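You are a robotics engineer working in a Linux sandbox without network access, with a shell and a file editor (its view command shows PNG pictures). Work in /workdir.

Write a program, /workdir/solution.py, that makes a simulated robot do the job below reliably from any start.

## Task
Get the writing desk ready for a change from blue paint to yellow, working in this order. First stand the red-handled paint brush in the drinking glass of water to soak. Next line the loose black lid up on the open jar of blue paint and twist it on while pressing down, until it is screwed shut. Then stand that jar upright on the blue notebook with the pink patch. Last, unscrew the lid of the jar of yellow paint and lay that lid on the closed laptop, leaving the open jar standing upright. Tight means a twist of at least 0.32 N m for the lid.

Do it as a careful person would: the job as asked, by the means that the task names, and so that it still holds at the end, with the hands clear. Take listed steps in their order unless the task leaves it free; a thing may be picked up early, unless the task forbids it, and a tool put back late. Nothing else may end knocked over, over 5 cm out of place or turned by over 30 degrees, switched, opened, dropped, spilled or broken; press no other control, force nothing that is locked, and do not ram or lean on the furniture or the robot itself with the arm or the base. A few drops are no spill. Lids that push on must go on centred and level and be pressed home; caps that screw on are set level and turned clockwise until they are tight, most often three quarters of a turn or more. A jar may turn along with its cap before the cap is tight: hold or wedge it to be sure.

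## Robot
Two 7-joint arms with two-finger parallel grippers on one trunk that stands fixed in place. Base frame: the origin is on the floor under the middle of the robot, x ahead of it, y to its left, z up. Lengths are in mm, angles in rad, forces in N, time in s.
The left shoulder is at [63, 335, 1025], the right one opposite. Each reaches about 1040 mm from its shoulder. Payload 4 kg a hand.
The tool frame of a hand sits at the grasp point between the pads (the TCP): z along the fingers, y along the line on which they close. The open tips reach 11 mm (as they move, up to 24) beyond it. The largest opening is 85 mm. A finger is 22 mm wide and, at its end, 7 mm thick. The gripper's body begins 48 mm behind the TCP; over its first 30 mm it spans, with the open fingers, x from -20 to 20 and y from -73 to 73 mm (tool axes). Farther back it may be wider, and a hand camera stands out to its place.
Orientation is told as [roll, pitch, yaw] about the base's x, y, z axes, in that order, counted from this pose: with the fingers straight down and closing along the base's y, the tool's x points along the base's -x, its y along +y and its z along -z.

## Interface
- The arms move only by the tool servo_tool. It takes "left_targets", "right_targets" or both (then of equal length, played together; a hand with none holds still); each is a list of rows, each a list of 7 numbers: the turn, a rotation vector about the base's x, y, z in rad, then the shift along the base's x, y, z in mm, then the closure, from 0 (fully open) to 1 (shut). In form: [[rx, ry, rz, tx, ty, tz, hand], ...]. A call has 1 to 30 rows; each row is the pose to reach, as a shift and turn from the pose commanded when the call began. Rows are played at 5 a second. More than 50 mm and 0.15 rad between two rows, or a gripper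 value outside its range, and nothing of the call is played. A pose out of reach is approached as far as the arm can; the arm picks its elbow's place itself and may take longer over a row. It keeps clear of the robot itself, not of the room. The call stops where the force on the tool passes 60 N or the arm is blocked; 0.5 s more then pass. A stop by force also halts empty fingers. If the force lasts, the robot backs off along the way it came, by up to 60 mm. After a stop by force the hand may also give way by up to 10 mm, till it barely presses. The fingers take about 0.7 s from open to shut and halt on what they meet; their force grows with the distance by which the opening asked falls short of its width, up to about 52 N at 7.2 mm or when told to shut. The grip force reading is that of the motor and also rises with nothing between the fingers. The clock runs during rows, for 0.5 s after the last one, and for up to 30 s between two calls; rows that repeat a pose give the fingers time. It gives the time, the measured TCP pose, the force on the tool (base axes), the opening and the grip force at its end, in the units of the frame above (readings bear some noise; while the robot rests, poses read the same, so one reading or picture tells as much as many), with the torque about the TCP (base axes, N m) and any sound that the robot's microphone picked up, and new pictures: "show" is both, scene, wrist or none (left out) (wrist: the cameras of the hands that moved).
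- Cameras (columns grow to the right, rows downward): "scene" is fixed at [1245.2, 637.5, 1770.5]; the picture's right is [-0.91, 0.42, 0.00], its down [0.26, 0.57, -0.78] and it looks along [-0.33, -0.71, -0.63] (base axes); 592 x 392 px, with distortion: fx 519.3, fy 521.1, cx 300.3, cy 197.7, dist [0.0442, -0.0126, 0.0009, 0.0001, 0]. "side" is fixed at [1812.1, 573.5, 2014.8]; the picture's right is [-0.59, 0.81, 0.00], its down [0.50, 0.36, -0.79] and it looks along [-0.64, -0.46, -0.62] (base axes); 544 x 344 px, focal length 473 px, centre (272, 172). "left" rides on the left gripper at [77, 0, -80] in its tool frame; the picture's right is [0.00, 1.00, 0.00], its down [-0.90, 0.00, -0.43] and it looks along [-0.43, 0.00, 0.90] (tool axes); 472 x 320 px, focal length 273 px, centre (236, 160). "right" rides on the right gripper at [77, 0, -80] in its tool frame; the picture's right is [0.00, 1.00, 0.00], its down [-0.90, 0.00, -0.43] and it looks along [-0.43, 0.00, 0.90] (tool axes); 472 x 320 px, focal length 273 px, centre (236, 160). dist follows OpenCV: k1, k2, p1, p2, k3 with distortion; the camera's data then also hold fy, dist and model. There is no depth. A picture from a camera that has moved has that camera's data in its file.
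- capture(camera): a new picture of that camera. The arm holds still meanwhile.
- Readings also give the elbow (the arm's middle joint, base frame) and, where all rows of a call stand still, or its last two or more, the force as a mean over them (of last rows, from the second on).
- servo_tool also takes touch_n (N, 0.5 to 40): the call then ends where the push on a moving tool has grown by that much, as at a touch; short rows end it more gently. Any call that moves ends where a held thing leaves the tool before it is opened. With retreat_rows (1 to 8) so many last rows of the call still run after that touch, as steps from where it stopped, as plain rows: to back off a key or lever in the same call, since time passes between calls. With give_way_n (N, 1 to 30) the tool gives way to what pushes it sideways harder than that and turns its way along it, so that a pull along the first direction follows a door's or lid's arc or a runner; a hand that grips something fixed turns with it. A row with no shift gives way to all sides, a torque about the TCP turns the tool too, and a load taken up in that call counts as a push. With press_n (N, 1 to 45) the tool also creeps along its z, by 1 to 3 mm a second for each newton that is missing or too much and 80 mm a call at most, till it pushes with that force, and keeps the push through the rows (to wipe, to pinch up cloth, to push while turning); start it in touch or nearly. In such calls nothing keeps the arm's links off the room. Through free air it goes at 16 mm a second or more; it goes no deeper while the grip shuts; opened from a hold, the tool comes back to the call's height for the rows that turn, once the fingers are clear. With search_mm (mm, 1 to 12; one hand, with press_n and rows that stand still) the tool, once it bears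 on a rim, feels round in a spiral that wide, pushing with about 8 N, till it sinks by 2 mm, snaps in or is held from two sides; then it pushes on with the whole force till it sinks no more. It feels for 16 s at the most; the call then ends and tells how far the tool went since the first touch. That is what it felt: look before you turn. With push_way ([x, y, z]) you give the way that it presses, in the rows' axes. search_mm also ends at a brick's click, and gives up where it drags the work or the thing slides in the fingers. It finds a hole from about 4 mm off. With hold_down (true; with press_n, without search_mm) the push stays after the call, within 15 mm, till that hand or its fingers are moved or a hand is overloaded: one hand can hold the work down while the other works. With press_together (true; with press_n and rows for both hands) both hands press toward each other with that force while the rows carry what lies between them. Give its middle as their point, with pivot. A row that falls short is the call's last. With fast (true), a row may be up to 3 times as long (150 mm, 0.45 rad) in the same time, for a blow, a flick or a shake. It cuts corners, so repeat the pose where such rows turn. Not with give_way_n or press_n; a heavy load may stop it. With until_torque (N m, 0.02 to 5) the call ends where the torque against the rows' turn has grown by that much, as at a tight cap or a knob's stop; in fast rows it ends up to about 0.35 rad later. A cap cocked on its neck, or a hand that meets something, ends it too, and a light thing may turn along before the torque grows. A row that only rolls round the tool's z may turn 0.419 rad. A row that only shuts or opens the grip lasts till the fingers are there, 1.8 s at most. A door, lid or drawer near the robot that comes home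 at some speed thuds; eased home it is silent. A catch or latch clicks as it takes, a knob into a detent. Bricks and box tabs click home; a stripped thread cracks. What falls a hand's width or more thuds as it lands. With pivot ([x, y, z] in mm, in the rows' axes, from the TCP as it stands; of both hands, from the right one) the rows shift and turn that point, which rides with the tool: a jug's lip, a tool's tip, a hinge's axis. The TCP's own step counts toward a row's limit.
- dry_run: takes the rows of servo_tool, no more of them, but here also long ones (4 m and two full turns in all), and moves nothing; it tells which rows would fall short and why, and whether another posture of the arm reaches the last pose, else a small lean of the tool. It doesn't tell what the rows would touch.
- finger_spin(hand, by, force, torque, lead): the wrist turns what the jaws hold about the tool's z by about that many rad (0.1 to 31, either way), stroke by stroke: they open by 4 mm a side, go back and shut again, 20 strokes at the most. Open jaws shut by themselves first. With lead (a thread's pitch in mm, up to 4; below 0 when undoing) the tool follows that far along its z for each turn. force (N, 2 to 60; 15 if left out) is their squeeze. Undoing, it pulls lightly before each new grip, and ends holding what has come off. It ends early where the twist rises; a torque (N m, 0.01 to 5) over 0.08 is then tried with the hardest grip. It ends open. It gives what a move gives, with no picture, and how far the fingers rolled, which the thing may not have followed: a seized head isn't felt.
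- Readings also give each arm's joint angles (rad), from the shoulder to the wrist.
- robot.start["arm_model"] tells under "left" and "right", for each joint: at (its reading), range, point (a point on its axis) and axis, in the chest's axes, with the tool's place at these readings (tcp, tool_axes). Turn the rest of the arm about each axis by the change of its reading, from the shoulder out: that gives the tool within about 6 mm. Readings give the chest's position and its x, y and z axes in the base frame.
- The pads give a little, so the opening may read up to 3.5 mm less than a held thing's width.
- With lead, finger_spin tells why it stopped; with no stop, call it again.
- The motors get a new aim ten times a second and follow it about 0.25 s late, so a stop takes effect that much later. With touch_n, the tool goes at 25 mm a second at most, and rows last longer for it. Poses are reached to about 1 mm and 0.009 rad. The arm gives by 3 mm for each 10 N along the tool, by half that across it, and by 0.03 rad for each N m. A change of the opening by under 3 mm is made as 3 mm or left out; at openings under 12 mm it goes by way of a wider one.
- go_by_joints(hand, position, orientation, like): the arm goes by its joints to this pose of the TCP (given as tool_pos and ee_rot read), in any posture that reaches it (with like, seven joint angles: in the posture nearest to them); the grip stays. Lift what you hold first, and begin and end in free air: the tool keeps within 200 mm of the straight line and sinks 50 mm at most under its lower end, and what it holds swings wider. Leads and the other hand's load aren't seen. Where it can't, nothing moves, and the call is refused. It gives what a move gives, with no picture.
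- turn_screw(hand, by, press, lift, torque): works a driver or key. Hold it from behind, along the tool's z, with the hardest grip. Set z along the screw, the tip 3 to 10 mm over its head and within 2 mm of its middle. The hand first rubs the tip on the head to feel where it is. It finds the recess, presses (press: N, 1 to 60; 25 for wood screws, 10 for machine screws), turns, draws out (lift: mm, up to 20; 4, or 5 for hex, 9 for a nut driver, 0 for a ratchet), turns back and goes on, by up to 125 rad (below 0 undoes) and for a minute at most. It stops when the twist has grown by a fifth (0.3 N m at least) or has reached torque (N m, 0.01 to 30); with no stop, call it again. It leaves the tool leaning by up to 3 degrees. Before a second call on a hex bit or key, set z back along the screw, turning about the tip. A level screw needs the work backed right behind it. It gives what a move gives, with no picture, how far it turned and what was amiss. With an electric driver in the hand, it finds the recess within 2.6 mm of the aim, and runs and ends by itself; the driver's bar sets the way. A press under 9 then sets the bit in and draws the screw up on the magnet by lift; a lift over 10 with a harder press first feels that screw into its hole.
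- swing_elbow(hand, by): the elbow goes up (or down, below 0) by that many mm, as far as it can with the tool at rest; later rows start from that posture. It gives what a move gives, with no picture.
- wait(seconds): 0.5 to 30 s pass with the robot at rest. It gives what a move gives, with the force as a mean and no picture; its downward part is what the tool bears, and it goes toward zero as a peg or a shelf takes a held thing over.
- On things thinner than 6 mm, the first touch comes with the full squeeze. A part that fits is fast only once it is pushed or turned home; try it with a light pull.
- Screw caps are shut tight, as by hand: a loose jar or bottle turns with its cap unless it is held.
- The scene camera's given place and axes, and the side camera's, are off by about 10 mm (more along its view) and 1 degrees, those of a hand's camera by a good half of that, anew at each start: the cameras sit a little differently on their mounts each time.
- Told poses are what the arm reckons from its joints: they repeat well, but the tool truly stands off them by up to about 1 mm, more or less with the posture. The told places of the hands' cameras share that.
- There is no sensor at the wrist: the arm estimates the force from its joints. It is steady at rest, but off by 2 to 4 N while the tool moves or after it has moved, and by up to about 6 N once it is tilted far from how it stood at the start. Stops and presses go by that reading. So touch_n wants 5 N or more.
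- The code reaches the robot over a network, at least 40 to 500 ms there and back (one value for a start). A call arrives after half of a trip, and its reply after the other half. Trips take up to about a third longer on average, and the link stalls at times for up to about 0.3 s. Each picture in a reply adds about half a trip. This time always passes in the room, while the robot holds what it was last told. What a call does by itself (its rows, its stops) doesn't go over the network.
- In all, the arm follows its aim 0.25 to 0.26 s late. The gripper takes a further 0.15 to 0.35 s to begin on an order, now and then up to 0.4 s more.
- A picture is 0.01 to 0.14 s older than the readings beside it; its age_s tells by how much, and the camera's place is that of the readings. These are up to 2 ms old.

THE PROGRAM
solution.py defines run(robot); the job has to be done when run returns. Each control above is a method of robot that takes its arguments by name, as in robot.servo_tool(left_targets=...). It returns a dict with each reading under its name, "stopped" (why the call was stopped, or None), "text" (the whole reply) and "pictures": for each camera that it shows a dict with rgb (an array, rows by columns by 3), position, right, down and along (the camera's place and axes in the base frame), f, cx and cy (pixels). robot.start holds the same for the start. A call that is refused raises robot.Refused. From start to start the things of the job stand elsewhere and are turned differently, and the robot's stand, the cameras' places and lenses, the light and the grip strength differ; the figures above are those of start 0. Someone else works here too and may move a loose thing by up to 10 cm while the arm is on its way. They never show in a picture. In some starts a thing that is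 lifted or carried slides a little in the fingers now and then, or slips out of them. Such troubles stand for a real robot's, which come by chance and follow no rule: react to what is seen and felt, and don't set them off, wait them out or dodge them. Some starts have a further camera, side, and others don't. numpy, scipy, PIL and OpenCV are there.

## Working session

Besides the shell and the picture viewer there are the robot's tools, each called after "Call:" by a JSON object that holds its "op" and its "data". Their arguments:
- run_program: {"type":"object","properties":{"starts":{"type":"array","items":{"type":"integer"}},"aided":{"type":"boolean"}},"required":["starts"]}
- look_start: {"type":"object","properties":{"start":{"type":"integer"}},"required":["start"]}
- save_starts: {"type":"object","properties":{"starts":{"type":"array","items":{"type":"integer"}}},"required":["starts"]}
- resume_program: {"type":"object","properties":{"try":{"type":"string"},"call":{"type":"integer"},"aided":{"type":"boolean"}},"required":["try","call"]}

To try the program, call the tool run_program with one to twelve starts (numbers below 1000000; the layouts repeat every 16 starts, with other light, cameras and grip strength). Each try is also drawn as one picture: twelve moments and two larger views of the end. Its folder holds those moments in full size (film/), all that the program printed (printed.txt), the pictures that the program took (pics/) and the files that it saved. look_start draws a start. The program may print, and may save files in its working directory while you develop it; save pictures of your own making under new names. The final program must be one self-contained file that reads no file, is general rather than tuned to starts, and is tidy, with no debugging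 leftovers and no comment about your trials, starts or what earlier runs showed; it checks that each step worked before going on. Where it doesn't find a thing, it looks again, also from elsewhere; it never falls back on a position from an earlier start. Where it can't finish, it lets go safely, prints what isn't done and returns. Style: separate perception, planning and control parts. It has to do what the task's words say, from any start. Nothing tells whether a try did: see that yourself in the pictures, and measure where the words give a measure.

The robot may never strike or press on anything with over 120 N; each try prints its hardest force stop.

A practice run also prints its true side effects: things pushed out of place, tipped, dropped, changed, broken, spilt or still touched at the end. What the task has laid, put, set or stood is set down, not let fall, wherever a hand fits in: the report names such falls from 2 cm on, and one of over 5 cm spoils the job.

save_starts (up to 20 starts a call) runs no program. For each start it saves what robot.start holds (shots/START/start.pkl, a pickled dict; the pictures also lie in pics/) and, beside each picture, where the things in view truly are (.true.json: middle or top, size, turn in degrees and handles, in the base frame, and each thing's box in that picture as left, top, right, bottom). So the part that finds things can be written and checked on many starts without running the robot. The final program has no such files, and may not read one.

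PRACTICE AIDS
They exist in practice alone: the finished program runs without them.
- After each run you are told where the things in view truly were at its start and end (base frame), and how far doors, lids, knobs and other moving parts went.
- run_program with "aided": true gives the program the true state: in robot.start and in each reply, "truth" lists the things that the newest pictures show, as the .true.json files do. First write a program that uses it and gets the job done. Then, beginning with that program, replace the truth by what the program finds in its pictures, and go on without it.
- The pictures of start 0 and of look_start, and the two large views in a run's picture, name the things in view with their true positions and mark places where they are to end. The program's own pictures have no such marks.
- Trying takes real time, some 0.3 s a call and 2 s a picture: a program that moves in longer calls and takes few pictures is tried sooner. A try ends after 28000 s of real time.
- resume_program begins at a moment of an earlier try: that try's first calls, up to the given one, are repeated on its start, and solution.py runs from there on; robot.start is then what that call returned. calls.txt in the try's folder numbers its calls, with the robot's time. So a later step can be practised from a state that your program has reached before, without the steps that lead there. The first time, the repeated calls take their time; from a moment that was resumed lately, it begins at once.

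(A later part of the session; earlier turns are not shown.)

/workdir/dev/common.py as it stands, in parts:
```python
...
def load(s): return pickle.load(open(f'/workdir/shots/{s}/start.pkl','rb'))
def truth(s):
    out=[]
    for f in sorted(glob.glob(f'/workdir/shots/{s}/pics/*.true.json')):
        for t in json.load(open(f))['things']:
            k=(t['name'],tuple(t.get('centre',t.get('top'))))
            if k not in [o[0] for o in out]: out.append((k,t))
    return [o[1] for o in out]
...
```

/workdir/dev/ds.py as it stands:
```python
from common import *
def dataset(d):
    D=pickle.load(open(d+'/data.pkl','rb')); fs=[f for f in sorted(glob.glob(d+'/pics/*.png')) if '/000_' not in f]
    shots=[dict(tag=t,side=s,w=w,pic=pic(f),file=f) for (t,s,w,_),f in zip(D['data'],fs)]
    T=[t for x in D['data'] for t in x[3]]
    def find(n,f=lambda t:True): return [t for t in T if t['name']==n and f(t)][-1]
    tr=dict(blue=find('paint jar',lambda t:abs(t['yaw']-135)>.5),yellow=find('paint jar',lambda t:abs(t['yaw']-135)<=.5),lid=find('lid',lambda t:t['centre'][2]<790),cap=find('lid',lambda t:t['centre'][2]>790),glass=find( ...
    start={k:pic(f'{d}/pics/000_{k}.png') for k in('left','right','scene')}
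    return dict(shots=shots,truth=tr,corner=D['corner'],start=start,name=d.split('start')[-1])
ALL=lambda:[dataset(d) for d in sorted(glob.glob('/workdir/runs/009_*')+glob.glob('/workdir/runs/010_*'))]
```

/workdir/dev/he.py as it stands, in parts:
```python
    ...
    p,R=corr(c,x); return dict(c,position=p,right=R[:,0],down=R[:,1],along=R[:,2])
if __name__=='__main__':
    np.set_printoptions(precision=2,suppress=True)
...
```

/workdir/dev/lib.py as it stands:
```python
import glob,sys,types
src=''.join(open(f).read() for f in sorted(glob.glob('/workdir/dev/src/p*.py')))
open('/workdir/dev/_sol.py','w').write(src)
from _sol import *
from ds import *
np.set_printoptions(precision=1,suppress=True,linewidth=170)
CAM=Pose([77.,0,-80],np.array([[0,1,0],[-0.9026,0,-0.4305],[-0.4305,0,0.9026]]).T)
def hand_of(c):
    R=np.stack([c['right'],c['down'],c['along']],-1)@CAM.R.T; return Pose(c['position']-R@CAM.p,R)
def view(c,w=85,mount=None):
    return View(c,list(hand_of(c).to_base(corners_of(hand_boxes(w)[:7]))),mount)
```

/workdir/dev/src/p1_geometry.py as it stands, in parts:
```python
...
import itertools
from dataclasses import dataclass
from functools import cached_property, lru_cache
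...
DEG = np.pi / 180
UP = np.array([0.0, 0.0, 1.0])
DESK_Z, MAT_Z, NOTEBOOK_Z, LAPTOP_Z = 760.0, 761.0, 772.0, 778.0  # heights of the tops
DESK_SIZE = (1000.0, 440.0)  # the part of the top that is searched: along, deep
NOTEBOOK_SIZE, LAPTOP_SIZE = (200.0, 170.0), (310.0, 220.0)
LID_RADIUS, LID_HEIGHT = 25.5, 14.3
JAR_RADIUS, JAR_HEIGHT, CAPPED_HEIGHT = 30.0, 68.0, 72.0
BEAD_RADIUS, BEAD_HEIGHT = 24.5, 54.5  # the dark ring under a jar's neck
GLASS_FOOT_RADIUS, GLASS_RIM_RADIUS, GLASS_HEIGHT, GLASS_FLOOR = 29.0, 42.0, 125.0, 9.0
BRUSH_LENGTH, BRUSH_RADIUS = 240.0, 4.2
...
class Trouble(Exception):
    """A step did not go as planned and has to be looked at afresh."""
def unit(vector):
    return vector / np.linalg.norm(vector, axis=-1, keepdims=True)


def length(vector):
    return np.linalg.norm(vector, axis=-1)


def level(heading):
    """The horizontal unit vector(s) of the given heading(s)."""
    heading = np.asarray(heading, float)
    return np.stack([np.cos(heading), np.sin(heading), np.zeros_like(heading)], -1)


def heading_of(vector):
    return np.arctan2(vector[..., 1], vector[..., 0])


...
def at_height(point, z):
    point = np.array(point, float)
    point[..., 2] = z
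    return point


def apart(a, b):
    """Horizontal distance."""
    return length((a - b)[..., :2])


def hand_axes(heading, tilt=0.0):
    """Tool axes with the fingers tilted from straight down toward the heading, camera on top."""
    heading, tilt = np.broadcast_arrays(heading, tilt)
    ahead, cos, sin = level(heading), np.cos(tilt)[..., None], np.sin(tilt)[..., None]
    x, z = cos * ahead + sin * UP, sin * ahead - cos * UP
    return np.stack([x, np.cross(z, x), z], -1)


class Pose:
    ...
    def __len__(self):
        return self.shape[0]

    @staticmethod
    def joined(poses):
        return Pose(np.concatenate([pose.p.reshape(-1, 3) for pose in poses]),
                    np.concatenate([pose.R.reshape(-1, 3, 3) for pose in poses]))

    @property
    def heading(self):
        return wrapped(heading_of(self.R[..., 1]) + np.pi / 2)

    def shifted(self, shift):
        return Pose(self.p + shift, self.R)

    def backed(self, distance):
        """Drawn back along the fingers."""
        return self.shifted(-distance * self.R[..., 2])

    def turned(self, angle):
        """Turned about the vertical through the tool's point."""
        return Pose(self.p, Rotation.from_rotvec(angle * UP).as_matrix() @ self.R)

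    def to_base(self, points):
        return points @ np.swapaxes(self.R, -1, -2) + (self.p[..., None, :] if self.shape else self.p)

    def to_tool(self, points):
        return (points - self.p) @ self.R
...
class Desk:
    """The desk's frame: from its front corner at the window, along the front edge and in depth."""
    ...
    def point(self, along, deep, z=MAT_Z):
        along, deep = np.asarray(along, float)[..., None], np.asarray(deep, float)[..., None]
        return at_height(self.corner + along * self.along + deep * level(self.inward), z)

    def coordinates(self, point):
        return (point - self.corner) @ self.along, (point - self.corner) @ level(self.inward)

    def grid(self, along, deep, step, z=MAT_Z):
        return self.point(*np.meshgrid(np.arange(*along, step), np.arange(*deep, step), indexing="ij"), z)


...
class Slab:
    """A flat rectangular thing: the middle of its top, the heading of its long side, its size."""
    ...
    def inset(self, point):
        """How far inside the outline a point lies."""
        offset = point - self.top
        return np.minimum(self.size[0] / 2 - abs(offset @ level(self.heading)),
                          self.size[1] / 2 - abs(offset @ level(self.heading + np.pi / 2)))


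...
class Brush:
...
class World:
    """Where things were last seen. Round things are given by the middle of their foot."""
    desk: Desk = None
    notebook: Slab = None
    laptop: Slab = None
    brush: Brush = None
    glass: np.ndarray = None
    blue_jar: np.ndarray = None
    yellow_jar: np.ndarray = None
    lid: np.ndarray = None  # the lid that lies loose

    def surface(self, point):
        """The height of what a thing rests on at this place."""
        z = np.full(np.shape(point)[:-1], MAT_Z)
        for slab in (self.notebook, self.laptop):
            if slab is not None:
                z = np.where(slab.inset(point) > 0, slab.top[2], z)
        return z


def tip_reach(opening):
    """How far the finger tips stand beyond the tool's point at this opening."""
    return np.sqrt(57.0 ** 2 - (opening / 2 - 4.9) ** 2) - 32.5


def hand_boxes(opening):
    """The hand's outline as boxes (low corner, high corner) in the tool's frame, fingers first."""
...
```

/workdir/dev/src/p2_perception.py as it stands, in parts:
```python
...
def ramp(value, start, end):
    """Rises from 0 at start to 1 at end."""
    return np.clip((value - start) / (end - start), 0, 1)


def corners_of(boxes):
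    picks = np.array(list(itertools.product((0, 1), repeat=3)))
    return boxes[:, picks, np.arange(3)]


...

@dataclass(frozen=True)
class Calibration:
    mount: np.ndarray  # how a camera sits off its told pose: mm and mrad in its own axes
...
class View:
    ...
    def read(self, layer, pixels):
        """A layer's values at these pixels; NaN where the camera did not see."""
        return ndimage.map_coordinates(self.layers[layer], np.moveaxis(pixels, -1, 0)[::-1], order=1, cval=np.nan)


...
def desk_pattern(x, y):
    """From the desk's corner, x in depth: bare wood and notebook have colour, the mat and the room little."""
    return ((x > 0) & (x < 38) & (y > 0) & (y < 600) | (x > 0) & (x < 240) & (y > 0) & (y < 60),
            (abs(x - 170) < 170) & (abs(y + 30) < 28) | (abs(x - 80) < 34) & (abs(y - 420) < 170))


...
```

```bash
cd /workdir/dev
python3 - <<'E'
s=open('src/p1_geometry.py').read()
a=s.index('def hand_axes'); b=s.index('@dataclass\nclass Desk')
s=s[:a]+'''class Frame:
    """One frame, or an array of them: origin p and axes R (as columns)."""

    def __init__(self, p, R):
        self.p, self.R = np.asarray(p, float), R

    def to_base(self, points):
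        return points @ np.swapaxes(self.R, -1, -2) + (self.p[..., None, :] if self.p.ndim > 1 else self.p)

    def to_own(self, points):
        return (points - self.p) @ self.R


class Pose(Frame):
    """Tool poses with the fingers tilted from straight down toward a heading, the camera on top."""

    def __init__(self, p, heading, tilt=0.0):
        shape = np.broadcast_shapes(np.shape(p)[:-1], np.shape(heading), np.shape(tilt))
        self.heading, self.tilt = np.broadcast_to(heading, shape), np.broadcast_to(tilt, shape)
        ahead, cos, sin = level(self.heading), np.cos(self.tilt)[..., None], np.sin(self.tilt)[..., None]
        x, z = cos * ahead + sin * UP, sin * ahead - cos * UP
        super().__init__(np.broadcast_to(p, shape + (3,)), np.stack([x, np.cross(z, x), z], -1))

    def __getitem__(self, index):
        return Pose(self.p[index], self.heading[index], self.tilt[index])

    def shifted(self, shift):
        return Pose(self.p + shift, self.heading, self.tilt)

    def backed(self, distance):
        """Drawn back along the fingers."""
        return self.shifted(-np.asarray(distance)[..., None] * self.R[..., 2])

    def turned(self, angle, pivot):
        """Turned about the vertical through the pivot."""
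        arm = self.p - pivot
        swung = length(arm[..., :2])[..., None] * level(heading_of(arm) + angle)
        return Pose(pivot + swung + arm * UP, self.heading + angle, self.tilt)


def sampled(route, step, turn):
    """Poses along the straight legs of a route, without its first one."""
    knots = [np.r_[pose.p, pose.heading, pose.tilt] for pose in route]
    legs = []
    for a, b in zip(knots, knots[1:]):
        count = int(np.ceil(max(length((b - a)[:3]) / step, length((b - a)[3:]) / turn, 0.5)))
        legs.append(np.linspace(a, b, count + 1)[1:])
    knots = np.concatenate(legs)
    return Pose(knots[:, :3], knots[:, 3], knots[:, 4])


'''+s[b:]
s=s.replace('''BEAD_RADIUS, BEAD_HEIGHT = 24.5, 54.5  # the dark ring under a jar's neck
GLASS_FOOT_RADIUS, GLASS_RIM_RADIUS, GLASS_HEIGHT, GLASS_FLOOR = 29.0, 42.0, 125.0, 9.0''','GLASS_RADIUS, GLASS_HEIGHT, GLASS_FLOOR = 42.0, 125.0, 9.0')
s=s.replace('''DESK_SIZE = (1000.0, 440.0)  # the part of the top that is searched: along, deep\n''','')
s=s.replace('''    lid: np.ndarray = None  # the lid that lies loose
''','''    lid: np.ndarray = None  # the lid that lies loose
    capped: frozenset = frozenset()  # the names of the jars that have a lid on
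''')
s=s.replace('''    @property
    def axis(self):
        return unit(self.end - self.tip)
''','''    @property
    def axis(self):
        return unit(self.end - self.tip)

    @property
    def standing(self):
        return self.axis[2] > 0.5

    def at(self, distances):
        """Points so far from the tip."""
        return self.tip + np.asarray(distances, float)[..., None] * self.axis
''')
s=s.replace('from dataclasses import dataclass','from dataclasses import dataclass, replace')
open('src/p1_geometry.py','w').write(s)
s=open('src/p2_perception.py').read().replace('to_tool','to_own').replace('Pose(','Frame(')
open('src/p2_perception.py','w').write(s)
s=open('lib.py').read().replace('Pose(','Frame('); open('lib.py','w').write(s)
E
cat > src/p3_planning.py <<'E'


# ======================================================================================
# Planning: clearance, grips, routes and the place where a jar is worked on
# ======================================================================================

SHOULDERS = {"left": np.array([63.0, 335.0, 1025.0]), "right": np.array([63.0, -335.0, 1025.0])}
WRIST_TO_TOOL, ARM_SPAN = 309.3, (270.0, 716.0)  # the span is from shoulder to wrist
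HEADINGS = np.arange(-130, 111, 10) * DEG  # those that the right wrist turns to
AMPLE = 20.0  # more clearance than this makes no difference
STANDOFF = 90.0  # a hand takes its last look from so far behind a grip
JAR_OPENING, LID_OPENING, BRUSH_OPENING, REGRIP_OPENING = 78.0, 68.0, 26.0, 61.0
BRUSH_GRIP, BRUSH_LEAN = 175.0, 15 * DEG  # where it is held, from its tip; how it leans into the glass

# Low and high corners (along, deep, height) in the desk's frame, with room to spare
DESK_TOP = [(0, 0, 600), (1400, 440, MAT_Z)]
FURNITURE = [[(-5, 235, 700), (255, 440, 810)],  # tray
             [(-10, 260, 700), (120, 440, 1400)],  # lamp's arm
             [(0, 215, 1095), (240, 440, 1400)],  # lamp's head
             [(-400, 412, 700), (1400, 600, 1800)],  # wall, with what hangs on it
             [(-400, 352, 1095), (1400, 600, 1800)],  # shelves
             [(-600, -120, 600), (-120, 600, 1070)],  # window sill and plants
             [(950, 0, 700), (1400, 440, 920)],  # far end of the desk
             [(370, -590, 400), (870, -395, 950)]]  # chair's back


def reachable(side, poses):
    span = length(poses.backed(WRIST_TO_TOOL).p - SHOULDERS[side])
    return (span > ARM_SPAN[0]) & (span < ARM_SPAN[1])


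def rings(middles, radius):
    return (middles[:, None] + radius * level(np.arange(12) * 30 * DEG)).reshape(-1, 3)


@lru_cache(maxsize=None)
def hand_points(opening):
    """Points on the outside of hand and wrist, in the tool's frame."""
    points = [rings(-np.arange(95, 200, 26)[:, None] * UP, 40), rings(-np.arange(230, 370, 33)[:, None] * UP, 50)]
    for low, high in hand_boxes(opening):
        steps = (np.linspace(a, b, 2 + int((b - a) / 24)) for a, b in zip(low, high))
        points.append(np.stack(np.meshgrid(*steps), -1).reshape(-1, 3))
    return np.concatenate(points)


def outline_of(world, name):
    """Points on the outside of a thing that can be carried."""
    if name == "brush":
        return world.brush.at(np.linspace(0, BRUSH_LENGTH, 25))
    radius, heights = (LID_RADIUS, [0, LID_HEIGHT]) if name == "lid" else (JAR_RADIUS, [0, 22, 44, 66])
    return rings(getattr(world, name) + np.array(heights)[:, None] * UP, radius)


def distance_from(gaps):
    """The signed distance from a solid, given the gap along each of its axes."""
    return length(np.maximum(gaps, 0)) + np.minimum(gaps.max(-1), 0)


class Obstacles:
    """What a hand and its load keep clear of. Tops that things rest on may be come close to."""

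    MARGIN, TOP_MARGIN = 5.0, 1.5

    def __init__(self, world, without=(), hand=None):
        desk = Frame(at_height(world.desk.corner, 0), np.stack([world.desk.along, level(world.desk.inward), UP], -1))
        self.tops, self.blocks, self.posts = [(desk, DESK_TOP)], [(desk, box) for box in FURNITURE], []
        for slab in filter(None, (world.notebook, world.laptop)):
            half = np.array(slab.size) / 2 + self.MARGIN
            frame = Frame(slab.top, Rotation.from_rotvec(slab.heading * UP).as_matrix())
            self.tops.append((frame, [(*-half, -30), (*half, 0)]))
        for name, radius, height in (("glass", GLASS_RADIUS + 3, GLASS_HEIGHT + 3), ("lid", LID_RADIUS, LID_HEIGHT),
                                     ("blue_jar", JAR_RADIUS, CAPPED_HEIGHT), ("yellow_jar", JAR_RADIUS, CAPPED_HEIGHT)):
            if name not in without and getattr(world, name) is not None:
                self.posts.append((getattr(world, name) + height / 2 * UP, radius, height / 2))
        if "brush" not in without and world.brush is not None:
            start, size = (140, 18) if world.brush.standing else (0, 8)
            self.posts += [(point, size, size) for point in world.brush.at(np.arange(start, BRUSH_LENGTH + 1, 20))]
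        if hand is not None:
            pose, opening = hand
            wrist = [[(-40, -40, -200), (40, 40, -95)], [(-50, -50, -370), (50, 50, -200)]]
            self.blocks += [(pose, box) for box in (*hand_boxes(opening), *wrist)]

    def clearance(self, poses, points):
        """The room left round points of the tool's frame at each pose; below 0 is too near."""
        placed = np.float32(poses.to_base(points)).reshape(-1, len(points), 3)
        lowest, highest = placed.min(0), placed.max(0)

        def gap(low, high, gaps_of):
            near = np.all((highest > low - 2 * AMPLE) & (lowest < high + 2 * AMPLE), -1)
            return distance_from(gaps_of(placed[:, near])).min(-1, initial=2 * AMPLE)

        def box_gap(frame, box):
            (low, high), corners = np.float32(box), frame.to_base(corners_of(np.array([box]))[0])
            return gap(corners.min(0), corners.max(0), lambda p: abs(frame.to_own(p) - (low + high) / 2) - (high - low) / 2)

        def post_gap(middle, radius, half):
            size = np.array([radius, radius, half])
            return gap(middle - size, middle + size,
                       lambda p: np.stack([apart(p, middle) - radius, abs(p[..., 2] - middle[2]) - half], -1))

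        room = np.min([box_gap(*block) for block in self.blocks] + [post_gap(*post) for post in self.posts], 0)
        above = np.min([box_gap(*top) for top in self.tops], 0) - self.TOP_MARGIN
        return np.where(above < 0, above, np.minimum(room - self.MARGIN, AMPLE)).reshape(poses.heading.shape)

    def room(self, side, poses, points):
        """As clearance, with poses out of the arm's reach counted as blocked."""
        room, within = np.full(poses.heading.shape, -np.inf), reachable(side, poses)
        if within.any():
            room[within] = self.clearance(poses[within], points)
        return room

    def approach_room(self, side, grips, opening, standoff=STANDOFF):
        """The least room of an open hand on its way in to each grip."""
        return np.min([self.room(side, grips.backed(back), hand_points(opening))
                       for back in np.linspace(0, standoff, 4)], 0)


def jar_grip(foot, heading, tilt):
    return Pose(foot + 37 * UP, heading, tilt)


def lid_grip(foot, heading, tilt):
    """The lid's axis runs through the pads near their lowest point, just above the lid's edge."""
    pose, across = Pose(foot, heading, tilt), 11 * np.minimum(1, np.asarray(tilt) / (45 * DEG))[..., None]
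    rise = 2.5 + (11 - across) * np.sin(pose.tilt)[..., None]
    return pose.shifted(across * pose.R[..., 0] + rise * UP).backed(tip_reach(2 * LID_RADIUS))


def holding_grip(foot, heading):
    """The left hand lies nearly level round a jar, with its wrist beyond the desk's edge."""
    return Pose(foot + 28 * UP - 10 * level(heading), heading, 82 * DEG)


def lid_on(jar):
    """The foot of a lid that is screwed onto this jar."""
    return jar + (CAPPED_HEIGHT - LID_HEIGHT) * UP


def looking_pose(target, heading, tilt, distance):
    """The pose from which a hand's camera has the target in the middle of its picture."""
    pose = Pose(target, heading, tilt)
    return pose.shifted(-pose.R @ (np.array([77.0, 0, -80]) + distance * np.array([-0.43, 0, 0.903])))


def plan_travel(side, start, goal, obstacles, points):
    """Waypoints from start to goal: straight, or up, across and down again."""
    routes = [[goal]]
    for height in np.arange(max(start.p[2], goal.p[2]), 1130, 45):
        up, over = (pose.shifted((height - pose.p[2]) * UP) for pose in (start, goal))
        for pulled in (0, 60, 140):
            inward = [pose.shifted(pulled * unit(at_height(SHOULDERS[side] - pose.p, 0))) for pose in (up, over)]
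            routes += [[*inward, goal], [inward[0], goal], [inward[1], goal]]
    ends = [float(obstacles.clearance(pose, points)) for pose in (start, goal)]
    for wanted in (min(12.0, *ends) - 0.5, min(0.0, *ends) - 0.5):
        for route in routes:
            poses = sampled([start, *route], 12, 0.08)
            if np.all(obstacles.room(side, poses, points)[2:] >= wanted):
                return route
    raise Trouble(f"no free way for the {side} hand")


def ranked_grips(grip_at, foot, tilts, opening, obstacles):
    """The free grips on a round thing, best first: roomy, upright and easy on the wrist."""
    grips = grip_at(foot, *np.meshgrid(HEADINGS, tilts))
    room = obstacles.approach_room("right", grips, opening)
    merit = room - 0.15 * grips.tilt / DEG - 0.04 * abs(grips.heading / DEG + 10)
    order = np.argsort(-merit, None)[:np.sum(room >= 0)]
    return [grips[index] for index in zip(*np.unravel_index(order, merit.shape)) if room[index] >= 0]


def plan_carry(world, name, grip, obstacles, opening, cost_of, lifts):
    """A low way for a round thing to a good place, so that it would not fall far if it slipped.

    cost_of(foot) rates the places, inf where one will not do. The way is searched on a lattice of
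    places and headings. Gives the waypoints and the new foot, or None.
    """
    foot, step = getattr(world, name), 15.0
    width = 2 * (LID_RADIUS if name == "lid" else JAR_RADIUS)
    points = np.r_[hand_points(width), grip.to_own(outline_of(world, name))]
    axes, origin = [], []
    for here, (low, high), spacing in zip((grip.heading, *world.desk.coordinates(foot)),
                                          (HEADINGS[[0, -1]], (35, 900), (34, 400)), (15 * DEG, step, step)):
        below, above = (max(0, int(gap / spacing)) for gap in (here - low, high - here))
        axes.append(here + spacing * np.arange(-below, above + 1))
        origin.append(below)
    feet = world.desk.point(*np.meshgrid(*axes[1:], indexing="ij"))
    feet[..., 2] = world.surface(feet)
    costs = np.array([[cost_of(place) for place in row] for row in feet])
    turned = grip.turned((axes[0] - grip.heading)[:, None, None], foot)
    landed = turned.shifted(feet - foot)
    for lift in lifts if np.isfinite(costs).any() else ():
        poses = turned.shifted(at_height(feet, max(MAT_Z + lift, foot[2] + 8)) - foot)
        room = np.array([obstacles.room("right", poses[turn], points) for turn in range(len(axes[0]))])
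        room[tuple(origin)] = max(room[tuple(origin)], 0)
        distances, previous = shortest_ways(room, origin, (2 * step, step, step))
        totals = distances + costs
        for goal in zip(*np.unravel_index(np.argsort(totals, None)[:300], totals.shape)):
            if not np.isfinite(totals[goal]):
                break
            if (obstacles.clearance(landed[goal].shifted(3 * UP), points) >= 0
                    and obstacles.approach_room("right", landed[goal], opening) >= 2):
                nodes = [np.ravel_multi_index(goal, room.shape)]
                while previous[nodes[-1]] >= 0:
                    nodes.append(previous[nodes[-1]])
                return [poses[np.unravel_index(node, room.shape)] for node in reversed(nodes)], feet[goal[1:]]
    return None


def shortest_ways(room, origin, spacing):
    """Distances from the origin through the free nodes of a lattice; narrow places count more."""
    index, toll = np.arange(room.size).reshape(room.shape), 1 + 4 * ramp(room.ravel(), AMPLE, 0)
    starts, ends, weights = [], [], []
    for move in ((1, 0, 0), (0, 1, 0), (0, 0, 1), (0, 1, 1), (0, 1, -1)):
        a, b = (index[tuple(slice(max(0, -way * d), size - max(0, way * d)) for d, size in zip(move, room.shape))].ravel()
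                for way in (1, -1))
        free = (room.flat[a] >= 0) & (room.flat[b] >= 0)
        starts.append(a[free])
        ends.append(b[free])
        weights.append(length(np.multiply(move, spacing)) * (toll[a] + toll[b])[free] / 2)
    graph = sparse.csr_matrix((np.concatenate(weights), (np.concatenate(starts), np.concatenate(ends))), (room.size,) * 2)
    distances, previous = dijkstra(graph, False, index[tuple(origin)], return_predecessors=True)
    return distances.reshape(room.shape), previous


@dataclass
class Station:
    """How a jar is worked on where it stands: the left hand's grip, the right hand's tilt and sweep."""
    hold: Pose
    tilt: float
    sweep: tuple  # the lowest and the highest heading

    @property
    def span(self):
        return self.sweep[1] - self.sweep[0]


def plan_station(world, name, tilts):
    """The station with the first of the tilts that leaves a useful sweep; None if there is none."""
    jar = getattr(world, name)
    holds = holding_grip(jar, world.desk.inward + np.array([0, -12, 12, -24, 24]) * DEG)
    room = Obstacles(world, [name]).approach_room("left", holds, JAR_OPENING)
    if room.max() < 0:
        return None
    hold = holds[np.argmax(np.minimum(room, 6))]
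    obstacles = Obstacles(world, [name], (hold, 2 * JAR_RADIUS))
    headings = np.arange(HEADINGS[0], HEADINGS[-1], 5 * DEG)
    for tilt in tilts:
        grips = lid_grip(lid_on(jar), headings, tilt)
        runs, count = ndimage.label(obstacles.approach_room("right", grips, LID_OPENING) >= 1)
        if count:
            sweep = headings[runs == 1 + np.argmax(np.bincount(runs)[1:])][[0, -1]]
            if sweep[1] - sweep[0] > 38 * DEG:
                return Station(hold, tilt, tuple(sweep))
    return None


def plan_soak(world):
    """The pose in which the brush stands in the glass, leaning away from the work to come."""
    grip = brush_grip(world.brush)
    headings = np.arange(-80, 61, 5) * DEG
    poses = soaking_pose(world.glass, headings, Brush(*grip.to_own(np.array([world.brush.tip, world.brush.end]))))
    points = np.r_[hand_points(BRUSH_OPENING), grip.to_own(outline_of(world, "brush"))]
    obstacles = Obstacles(world, ["brush", "glass"])
    room = np.min([obstacles.room("right", poses.shifted(rise * UP), points) for rise in (0, 70, 140)]
                  + [obstacles.approach_room("right", poses, BRUSH_OPENING)], 0)
    ends = world.glass + 90 * level(headings)
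    away = sum(np.minimum(apart(ends, jar), 200) for jar in (world.blue_jar, world.yellow_jar))
    merit = np.where(room >= 0, 5 * room + away + 0.5 * np.minimum(world.desk.coordinates(ends)[1], 280), -np.inf)
    if not np.isfinite(merit.max()):
        raise Trouble("there is no room for the hand at the glass")
    return headings[np.argmax(merit - 0.2 * abs(headings / DEG + 10))]


def brush_grip(brush):
    """Fingers straight down on a brush that lies, the camera toward the end of its handle."""
    return Pose(brush.at(BRUSH_GRIP), heading_of(brush.axis)).backed(tip_reach(2 * BRUSH_RADIUS) - BRUSH_RADIUS + 1)


def soaking_pose(glass, heading, held):
    """The hand's pose with the tip of the brush (given in the tool's frame) just over the glass's floor."""
    tip = glass + (GLASS_FLOOR + 3) * UP - 5 * level(heading)
    pose = Pose(tip, heading, np.pi / 2 - BRUSH_LEAN - np.arctan2(-held.axis[2], held.axis[0]))
    return pose.shifted(-pose.R @ held.tip)
E
cat > lay.py <<'E'
from lib import *
def world_of(s):
    T=truth(s); f=lambda n,g=lambda t:True:[t for t in T if t['name']==n and g(t)]
    C=lambda t,z=761.:at_height(t.get('centre',t.get('top')),z)
    nb=f('notebook')[0]; desk=Desk(np.zeros(3),-45*DEG); desk.corner=at_height(C(nb)-120*desk.along-135*level(desk.inward),760)
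    lap=f('laptop')[0]; W=World(desk,Slab(C(nb,772),nb['yaw']*DEG+np.pi/2,NOTEBOOK_SIZE),Slab(C(lap,778),lap['yaw']*DEG,LAPTOP_SIZE))
    W.notebook.heading=nb['yaw']*DEG
    W.glass=C((f('drinking glass')+f('water glass'))[0]); W.lid=desk.point(280,81); W.yellow_jar=desk.point(510,90)
    W.blue_jar=C([t for t in f('paint jar') if apart(C(t),W.yellow_jar)>10][0]); W.brush=Brush(desk.point(75,-42,776.2),desk.point(75,198,776.2)); W.capped=frozenset(['yellow_jar'])
    return W
if __name__=='__main__':
    import time
    for s in range(16):
        W=world_of(s); t=time.time(); ab=lambda p:tuple(int(round(float(x))) for x in W.desk.coordinates(p))
        h=plan_soak(W); tip=W.glass+9*UP-15*level(h); W.brush=Brush(tip,tip+240*unit(W.glass+125*UP+35*level(h)-tip))
        o=f'{s} g{ab(W.glass)} b{ab(W.blue_jar)} lean {h/DEG:.0f} '
        st=plan_station(W,'blue_jar',[0]); o+=f'blue in place {st and np.array(st.sweep)/DEG} '
        W2=replace(W,blue_jar=W.notebook.top,lid=None)
        for tl in(0,15,25,35,45):
            st=plan_station(W2,'yellow_jar',[tl*DEG]); o+=f' t{tl} {st and np.round(np.array(st.sweep)/DEG).astype(int)}'
        G=W.desk.grid((400,1000),(0,440),5,778); G=G[W.laptop.inset(G)>45]; P=G[np.argmin(apart(G,SHOULDERS['right']))]
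        az=heading_of(P-SHOULDERS['right']); o+=f' lap tilt {[t for t in range(0,70,5) if reachable("right",lid_grip(P,az,t*DEG))][:1]}'
        print(o,round(time.time()-t,1))
E
python3 lay.py
```

```text
0 g(386, 153) b(346, 297) lean -15 blue in place None  t0 None t15 None t25 None t35 None t45 None lap tilt [40] 0.2
1 g(450, 202) b(424, 299) lean -10 blue in place None  t0 None t15 None t25 None t35 None t45 None lap tilt [35] 0.2
2 g(320, 257) b(424, 112) lean -80 blue in place None  t0 None t15 None t25 None t35 None t45 None lap tilt [35] 0.2Traceback (most recent call last):
  File "/workdir/dev/lay.py", line 14, in <module>
    W=world_of(s); t=time.time(); ab=lambda p:tuple(int(round(float(x))) for x in W.desk.coordinates(p))
  File "/workdir/dev/lay.py", line 8, in world_of
    W.glass=C((f('drinking glass')+f('water glass'))[0]); W.lid=desk.point(280,81); W.yellow_jar=desk.point(510,90)
              ~~~~~~~~~~~~~~~~~~~~~~~~~~~~~~~~~~~~~~^^^
IndexError: list index out of range
```

```bash
cd /workdir/dev; sed -i "s/W.glass=C((f('drinking glass')+f('water glass'))\[0\])/W.glass=C((f('drinking glass')+f('water glass')+[dict(centre=[825,-371,0])])[0])/" lay.py; python3 - <<'E'
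from lay import *
W=world_of(0); W=replace(W,blue_jar=W.notebook.top,lid=None); jar=W.yellow_jar
holds = holding_grip(jar, W.desk.inward + np.array([0, -12, 12, -24, 24]) * DEG)
O=Obstacles(W,['yellow_jar']); print(O.approach_room('left',holds,78.), O.clearance(holds,hand_points(78.)),reachable('left',holds),len(hand_points(78.)))
print(W.desk.coordinates(holds.p),W.desk.coordinates(jar))
O=Obstacles(W,['yellow_jar'],(holds[0],60.)); h=np.arange(-130,110,10)*DEG
for t in(0,15,25,35,45):
    g=lid_grip(lid_on(jar),h,t*DEG); print(t,O.clearance(g,hand_points(68.)).round().astype(int),reachable('right',g)*1)
E
```

```text
[ 15.4  -1.3  -1.3 -10.9 -10.9] [ 20.   -1.3  -1.3 -10.9 -10.9] [ True  True  True  True  True] 447
(array([510. , 512.1, 507.9, 514.1, 505.9]), array([80. , 80.2, 80.2, 80.9, 80.9])) (np.float64(510.0), np.float64(90.00000000000011))
0 [ 2  1  3 11 13 11 12 13 17 16 13 12 11 13 11  3  1  2  2  1  3 11 13 11] [0 0 0 0 0 0 0 0 0 0 0 0 0 0 0 0 0 0 0 0 0 0 0 0]
15 [ 2 -3 -4 -3  7 11 -2 -2 -2 -2 -2 -2 11  7 -3 -4 -3  2  5  6 11 11 13 16] [0 0 0 0 0 0 0 1 1 1 1 1 1 1 1 1 1 1 1 1 1 0 0 0]
25 [  3  -2  -8  -8  -2   7  -4 -15 -14 -14 -15  -4   7  -2  -8  -8  -2   3   0  -3  -3  -3  -3   6] [0 0 0 0 0 0 0 1 1 1 1 1 1 1 1 1 1 1 1 1 1 1 0 0]
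35 [  2  -2  -6 -13  -9  -6  -3 -14 -14 -14 -14  -3  -6  -9 -13  -6  -2   2  -6 -13 -12 -13 -10  -1] [0 0 0 0 0 0 0 1 1 1 1 1 1 1 1 1 1 1 1 1 1 1 0 0]
45 [  3  -3  -7 -12 -20 -14 -12 -16 -13 -13 -16 -12 -14 -20 -12  -7  -5  -5 -14 -25 -25 -25 -22  -3] [0 0 0 0 0 0 0 1 1 1 1 1 1 1 1 1 1 1 1 1 1 1 0 0]
```

```bash
cd /workdir/dev; sed -i 's/return Pose(foot + 28 \* UP - 10 \* level(heading), heading, 82 \* DEG)/return Pose(foot + 27 * UP - 8 * level(heading), heading + np.pi, -85 * DEG)/' src/p3_planning.py; python3 - <<'E'
from lay import *
for s in(0,9):
  W=world_of(s); W=replace(W,blue_jar=W.notebook.top,lid=None); jar=W.yellow_jar
  holds = holding_grip(jar, W.desk.inward + np.array([0, -12, 12, -24, 24]) * DEG)
  O=Obstacles(W,['yellow_jar']); print(O.approach_room('left',holds,78.), O.clearance(holds,hand_points(78.)),reachable('left',holds),len(hand_points(78.)))
  O=Obstacles(W,['yellow_jar'],(holds[0],60.)); h=np.arange(-80,110,10)*DEG; print('  ',(h/DEG).round().astype(int))
  for t in(15,25,35,45):
    g=lid_grip(lid_on(jar),h,t*DEG); print(t,np.where(reachable('right',g),O.clearance(g,hand_points(68.)),-99).round().astype(int))
E
python3 lay.py
```

```text
[17.4 20.  20.  -7.6 -7.6] [20.  20.  20.  -7.6 -7.6] [ True  True  True  True  True] 447
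   [-80 -70 -60 -50 -40 -30 -20 -10   0  10  20  30  40  50  60  70  80  90 100]
15 [-99 -99  16  20  20  16  14  13  11   6   4   3   5  10  13  14 -99 -99 -99]
25 [-99 -99  17  20  20  17  14  13  10   2   0   0   4   0  -3  -3  -3 -99 -99]
35 [-99 -99  11  11  11  11  13  13   8  -1  -3  -2   6  -6 -13 -12 -13 -99 -99]
45 [-99 -99  -8  -8  -8  -8   5   8   0  -3  -7  -5  -5 -14 -25 -25 -25 -99 -99]
[17.4 20.  15.4 -inf -7.6] [20.  20.  15.4 -7.6 -7.6] [ True  True  True False  True] 447
   [-80 -70 -60 -50 -40 -30 -20 -10   0  10  20  30  40  50  60  70  80  90 100]
15 [-99 -99 -99 -99 -99 -99   2  -1   1   6   4   3   5 -99 -99 -99 -99 -99 -99]
25 [-99 -99 -99 -99   6   5   2  -3  -4   0   0  -2  -3  -3  -3 -99 -99 -99 -99]
35 [-99 -99 -99  11   9   5   2  -4  -8  -8  -5  -5 -19 -20 -20 -20 -99 -99 -99]
45 [-99 -99 -99  -8  -8  -8   2  -4 -13 -18 -13  -6 -25 -31 -30 -31 -99 -99 -99]
0 g(386, 153) b(346, 297) lean -15 blue in place None  t0 None t15 [-50  70] t25 [-60  10] t35 [-65   5] t45 None lap tilt [40] 0.2
1 g(450, 202) b(424, 299) lean -10 blue in place None  t0 None t15 [-50  25] t25 [-60  10] t35 [-65   5] t45 None lap tilt [35] 0.2
2 g(320, 257) b(424, 112) lean -80 blue in place None  t0 None t15 [-50  70] t25 [-60  10] t35 [-65   5] t45 None lap tilt [35] 0.2
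3 g(441, 265) b(421, 73) lean -10 blue in place [-130.  110.]  t0 None t15 [-65  85] t25 [-65  10] t35 [-65   5] t45 None lap tilt [40] 0.2
4 g(331, 207) b(405, 304) lean -80 blue in place None  t0 None t15 [-25  45] t25 [-45  10] t35 [-50   5] t45 None lap tilt [40] 0.2
5 g(331, 269) b(334, 160) lean -45 blue in place None  t0 [-130  110] t15 [-75 105] t25 [-70  10] t35 [-70   5] t45 None lap tilt [5] 0.2
6 g(316, 267) b(387, 134) lean -80 blue in place None  t0 None t15 [-50  70] t25 [-60  10] t35 [-65   5] t45 None lap tilt [25] 0.2
7 g(319, 184) b(362, 52) lean -45 blue in place [-130.  110.]  t0 None t15 [-50  70] t25 [-60  10] t35 [-65   5] t45 None lap tilt [20] 0.2
8 g(338, 201) b(430, 150) lean -75 blue in place None  t0 None t15 [-50  70] t25 [-60  10] t35 [-65   5] t45 None lap tilt [25] 0.2
9 g(387, 122) b(393, 285) lean -75 blue in place None  t0 None t15 [ 5 45] t25 None t35 None t45 None lap tilt [40] 0.2
10 g(501, 281) b(384, 153) lean -5 blue in place None  t0 None t15 [-50  70] t25 [-60  10] t35 [-65   5] t45 None lap tilt [55] 0.2
11 g(385, 141) b(357, 277) lean -80 blue in place None  t0 None t15 [-50  70] t25 [-60  10] t35 [-65   0] t45 None lap tilt [30] 0.2
12 g(336, 278) b(411, 86) lean -80 blue in place [-130.  110.]  t0 None t15 [-50  70] t25 [-60  10] t35 [-65   5] t45 None lap tilt [40] 0.2
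13 g(336, 281) b(503, 165) lean -70 blue in place None  t0 None t15 [-25  45] t25 [-45  10] t35 [-50   5] t45 None lap tilt [35] 0.2
14 g(361, 250) b(504, 255) lean -75 blue in place None  t0 None t15 [-65  85] t25 [-65  10] t35 [-65   5] t45 None lap tilt [35] 0.2
15 g(343, 271) b(378, 126) lean -35 blue in place None  t0 None t15 [-25  45] t25 [-45  10] t35 [-50   5] t45 None lap tilt [35] 0.2
```

```bash
cd /workdir; sed -n '/def run/,$p' dev/e6.py | cut -c1-230; cut -c1-210 runs/007_start7/printed.txt | tail -32
```

```text
def run(robot):
    b=B(robot); d=np.radians
    for p in([480,150,1200],[560,250,1200],[450,300,1230],[400,80,1230],[600,100,1180]):
        b.move('left',p,ori(-0.3,-0.35)); b.cap('left')
    Rh=top(d(-45),d(80))
    joints(b,'left',uv(450,600,1000),Rh,[0.8,1.0,0,1.5,0,-0.9,0])
    for u,z,t in((450,1000,110),(350,1080,110),(250,1000,110),(520,1080,105)):
        b.move('left',uv(u,640,z),top(d(-45),d(t))); b.cap('left')
    b.move('left',uv(530,660,900),Rh,grip=0.3)
    for t,z in((80,791),(90,791)):
        b.move('left',uv(530,680,z),top(d(-45),d(t)))
        b.move('left',uv(530,740,z),step=3,touch_n=6); p=b.pose('left')[0]; print('TOUCH',t,(p[0]-p[1])*2**-.5,p[2])
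        b.move('left',uv(530,680,z))
    b.move('left',uv(530,680,850))
    for t in(75,68,60):
        b.move('left',uv(530,790,830),top(d(-45),d(t)))
        b.move('left',uv(530,790,770),step=3,touch_n=6); print('TOUCHZ',t,b.pose('left')[0][2]-761)
        b.move('left',uv(530,790,830))
start [656.1, -312.3, 837.7] 1.698 F [-1.8, 0.4, 1.0] Tz -0.37 w 50.0 | L [0.159, 1.486, 2.519] T -0.24 | clock: 72.2
tight [655.9, -312.3, 837.7] 1.684 F [-1.6, -0.8, 0.8] Tz -0.18 w 50.0 | L [0.159, 1.487, 2.506] T -0.55 | 
tight [656.0, -312.4, 837.8] 1.67 F [-3.2, -1.7, 2.2] Tz 0.27 w 50.0 | L [0.164, 1.485, 2.501] T -1.11 | 
tight [655.8, -312.4, 837.8] 1.651 F [-2.3, -1.6, 2.0] Tz 0.38 w 50.0 | L [0.166, 1.485, 2.498] T -1.16 | 
TRUTH [('paint jar', [656.0, -309.0, 795.0], -152.0, 0), ('lid', [656.0, -309.0, 826.0], -109.0, 0)]
tight [655.8, -312.4, 837.6] 1.626 F [-1.4, -1.5, 2.4] Tz 0.43 w 50.0 | L [0.164, 1.485, 2.494] T -1.16 | 
tight [655.9, -312.4, 837.6] 1.604 F [-1.7, -1.7, 2.6] Tz 0.43 w 50.0 | L [0.166, 1.485, 2.496] T -1.2 | 
tight [655.9, -312.4, 837.9] 1.574 F [-2.2, -2.0, 3.3] Tz 0.63 w 50.0 | L [0.166, 1.485, 2.498] T -1.07 | 
TRUTH [('paint jar', [656.0, -309.0, 795.0], -153.0, 0), ('lid', [656.0, -309.0, 826.0], -113.0, 0)]
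tight [655.6, -312.4, 837.7] 1.552 F [-2.0, -3.0, 2.5] Tz 0.69 w 50.0 | L [0.169, 1.485, 2.499] T -1.02 | 
tight [656.0, -312.4, 837.6] 1.529 F [-3.6, -2.4, 2.9] Tz 0.56 w 50.0 | L [0.176, 1.483, 2.506] T -1.02 | 
tight [655.6, -312.4, 837.5] 1.508 F [-2.5, -2.3, 2.1] Tz 0.72 w 50.0 | L [0.178, 1.483, 2.503] T -1.31 | 
TRUTH [('paint jar', [656.0, -309.0, 795.0], -153.0, 0), ('lid', [656.0, -309.0, 826.0], -117.0, 0)]
tight [655.8, -312.2, 837.6] 1.493 F [-3.1, -2.3, 2.7] Tz 0.9 w 50.0 | L [0.194, 1.484, 2.508] T -1.55 | 
undo [656.0, -312.4, 837.7] 1.513 F [-3.0, -1.5, 2.5] Tz 0.48 w 50.0 | L [0.189, 1.484, 2.519] T -1.02 | 
undo [655.8, -312.4, 837.7] 1.534 F [-1.5, -2.1, 1.7] Tz -0.16 w 50.0 | L [0.175, 1.485, 2.522] T -0.29 | 
undo [656.2, -312.2, 837.7] 1.557 F [0.1, -0.8, 0.9] Tz -0.67 w 50.0 | L [0.157, 1.485, 2.52] T 0.13 | 
TRUTH [('paint jar', [656.0, -308.0, 795.0], -151.0, 0), ('lid', [656.0, -308.0, 826.0], -114.0, 0)]
undo [656.2, -312.2, 837.6] 1.597 F [0.1, -0.3, 0.3] Tz -0.8 w 50.0 | L [0.148, 1.486, 2.513] T 0.15 | 
undo [656.3, -312.2, 837.6] 1.639 F [0.4, 0.0, 0.9] Tz -0.72 w 50.0 | L [0.143, 1.485, 2.508] T 0.16 | 
undo [656.4, -312.1, 837.7] 1.677 F [-0.4, -0.6, 1.2] Tz -0.88 w 50.0 | L [0.139, 1.487, 2.505] T 0.13 | 
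TRUTH [('paint jar', [656.0, -308.0, 795.0], -151.0, 0), ('lid', [656.0, -308.0, 826.0], -107.0, 0)]
undo [656.3, -312.0, 837.9] 1.721 F [0.3, -0.4, 1.3] Tz -0.71 w 50.0 | L [0.138, 1.487, 2.501] T 0.07 | 
undo [656.3, -312.1, 838.0] 1.766 F [0.6, -0.2, 1.7] Tz -0.62 w 50.0 | L [0.136, 1.487, 2.498] T -0.01 | 
undo [656.5, -311.9, 837.9] 1.808 F [1.0, -2.2, 4.2] Tz -0.5 w 50.0 | L [0.131, 1.487, 2.489] T -0.1 | 
TRUTH [('paint jar', [656.0, -308.0, 795.0], -151.0, 0), ('lid', [656.0, -308.0, 826.0], -100.0, 0)]
undo [656.4, -312.0, 838.0] 1.847 F [0.1, -2.3, 2.5] Tz -0.43 w 50.0 | L [0.139, 1.487, 2.496] T -0.29 | 
undo [656.5, -311.9, 837.9] 1.889 F [0.4, -1.4, 5.3] Tz -0.23 w 50.0 | L [0.134, 1.487, 2.49] T -0.36 | 
undo [656.6, -312.0, 838.0] 1.932 F [0.0, -1.8, 2.4] Tz -0.2 w 50.0 | L [0.139, 1.487, 2.492] T -0.45 | 
TRUTH [('paint jar', [656.0, -309.0, 795.0], -151.0, 0), ('lid', [656.0, -308.0, 826.0], -93.0, 0)]
undo [656.7, -311.8, 837.9] 1.974 F [0.0, -1.5, 4.1] Tz -0.21 w 50.0 | L [0.132, 1.487, 2.484] T -0.43 | 
undo [656.7, -312.1, 838.2] 2.016 F [1.1, -0.4, 3.2] Tz -0.26 w 50.0 | L [0.129, 1.487, 2.478] T -0.44 | 
```

```bash
cd /workdir; grep -h "move left" runs/005_start7/printed.txt runs/006_start7/printed.txt runs/008_start0/printed.txt | sed -E 's/err.* q /q /' | cut -c1-150 | tail -24; python3 -c "
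import pickle;s=pickle.load(open('shots/0/start.pkl','rb'));print([(j['range']) for j in s['arm_model']['left']['joints']] if 'joints' in s['arm_model']['left'] else s['arm_model']['left'].keys())"
```

```text
move left [ 450  300 1230] q [0.443, 0.651, -0.003, 0.623, -0.049, 2.047, 2.848] [292.1, 225.0, 1360.2]
move left [ 400   80 1230] q [0.449, 0.641, -0.007, 0.628, -0.047, 2.051, 2.85] [288.9, 226.1, 1362.2]
move left [ 600  100 1180] q [0.419, 0.648, -0.093, 0.618, 0.002, 2.054, 2.827] [293.9, 231.9, 1360.9]
move left [ 770.7 -134.4 1000. ] q [0.361, 1.264, -0.202, 1.321, 0.419, -1.33, -0.042] [437.3, 193.2, 1154.0]
move left [ 700.  -205.1 1080. ] q [0.489, 1.082, -0.279, 1.473, 0.248, -1.285, 0.106] [389.9, 160.9, 1224.0]
move left [ 629.3 -275.8 1000. ] q [0.654, 1.253, -0.309, 1.428, 0.127, -1.429, 0.251] [380.0, 91.0, 1158.0]
move left [ 820.2  -84.9 1080. ] q [0.264, 1.077, -0.178, 1.312, 0.524, -1.089, -0.22] [419.0, 238.7, 1225.0]
move left [841.5 -91.9 900. ] q [0.286, 1.189, -0.124, 1.21, 0.686, -0.707, -0.344] [436.1, 224.8, 1182.1]
move left [ 855.6 -106.1  791. ] q [0.319, 1.433, -0.098, 1.004, 0.653, -0.737, -0.33] [456.8, 204.1, 1082.9]
move left [ 898.  -148.5  791. ] q [0.354, 1.51, -0.106, 0.777, 0.737, -0.606, -0.452] [455.9, 190.0, 1050.9]
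move left [ 855.6 -106.1  791. ] q [0.321, 1.435, -0.105, 1.004, 0.649, -0.733, -0.321] [457.2, 204.0, 1083.1]
move left [ 855.6 -106.1  791. ] q [0.305, 1.55, -0.127, 0.92, 0.609, -0.929, -0.251] [462.9, 209.1, 1034.9]
move left [ 898.  -148.5  791. ] q [0.339, 1.614, -0.122, 0.724, 0.641, -0.815, -0.333] [458.0, 195.1, 1006.8]
move left [ 855.6 -106.1  791. ] q [0.302, 1.55, -0.129, 0.92, 0.614, -0.93, -0.251] [463.0, 209.9, 1033.9]
move left [ 855.6 -106.1  850. ] q [0.297, 1.419, -0.14, 1.033, 0.609, -0.906, -0.25] [459.0, 214.1, 1089.0]
move left [ 933.4 -183.8  830. ] q [0.464, 1.705, 1.422, 0.044, 0.518, -0.372, -1.868] [437.1, 153.1, 961.8]
move left [ 933.4 -183.8  770. ] q [0.463, 1.714, 1.414, 0.04, 0.51, -0.365, -1.848] [436.9, 153.9, 959.0]
move left [ 933.4 -183.8  830. ] q [0.468, 1.705, 1.417, 0.051, 0.518, -0.374, -1.862] [436.1, 151.9, 962.0]
move left [ 933.4 -183.8  830. ] q [0.463, 1.7, 1.459, 0.038, 0.543, -0.377, -1.932] [438.0, 154.1, 964.0]
move left [ 933.4 -183.8  770. ] q [0.464, 1.723, 1.515, 0.038, 0.438, -0.367, -1.881] [436.1, 154.1, 954.9]
move left [ 933.4 -183.8  830. ] q [0.466, 1.702, 1.552, 0.04, 0.459, -0.377, -1.941] [437.0, 153.1, 964.2]
move left [ 933.4 -183.8  830. ] q [0.471, 1.696, 1.567, 0.047, 0.478, -0.38, -1.97] [436.9, 152.1, 966.0]
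move left [ 933.4 -183.8  770. ] q [0.466, 1.717, 1.62, 0.037, 0.393, -0.368, -1.934] [436.0, 153.9, 956.9]
move left [ 933.4 -183.8  830. ] q [0.466, 1.698, 1.642, 0.035, 0.422, -0.374, -1.99] [438.0, 153.0, 965.0]
dict_keys(['at', 'range', 'point', 'axis', 'slides', 'tcp', 'tool_axes'])
```

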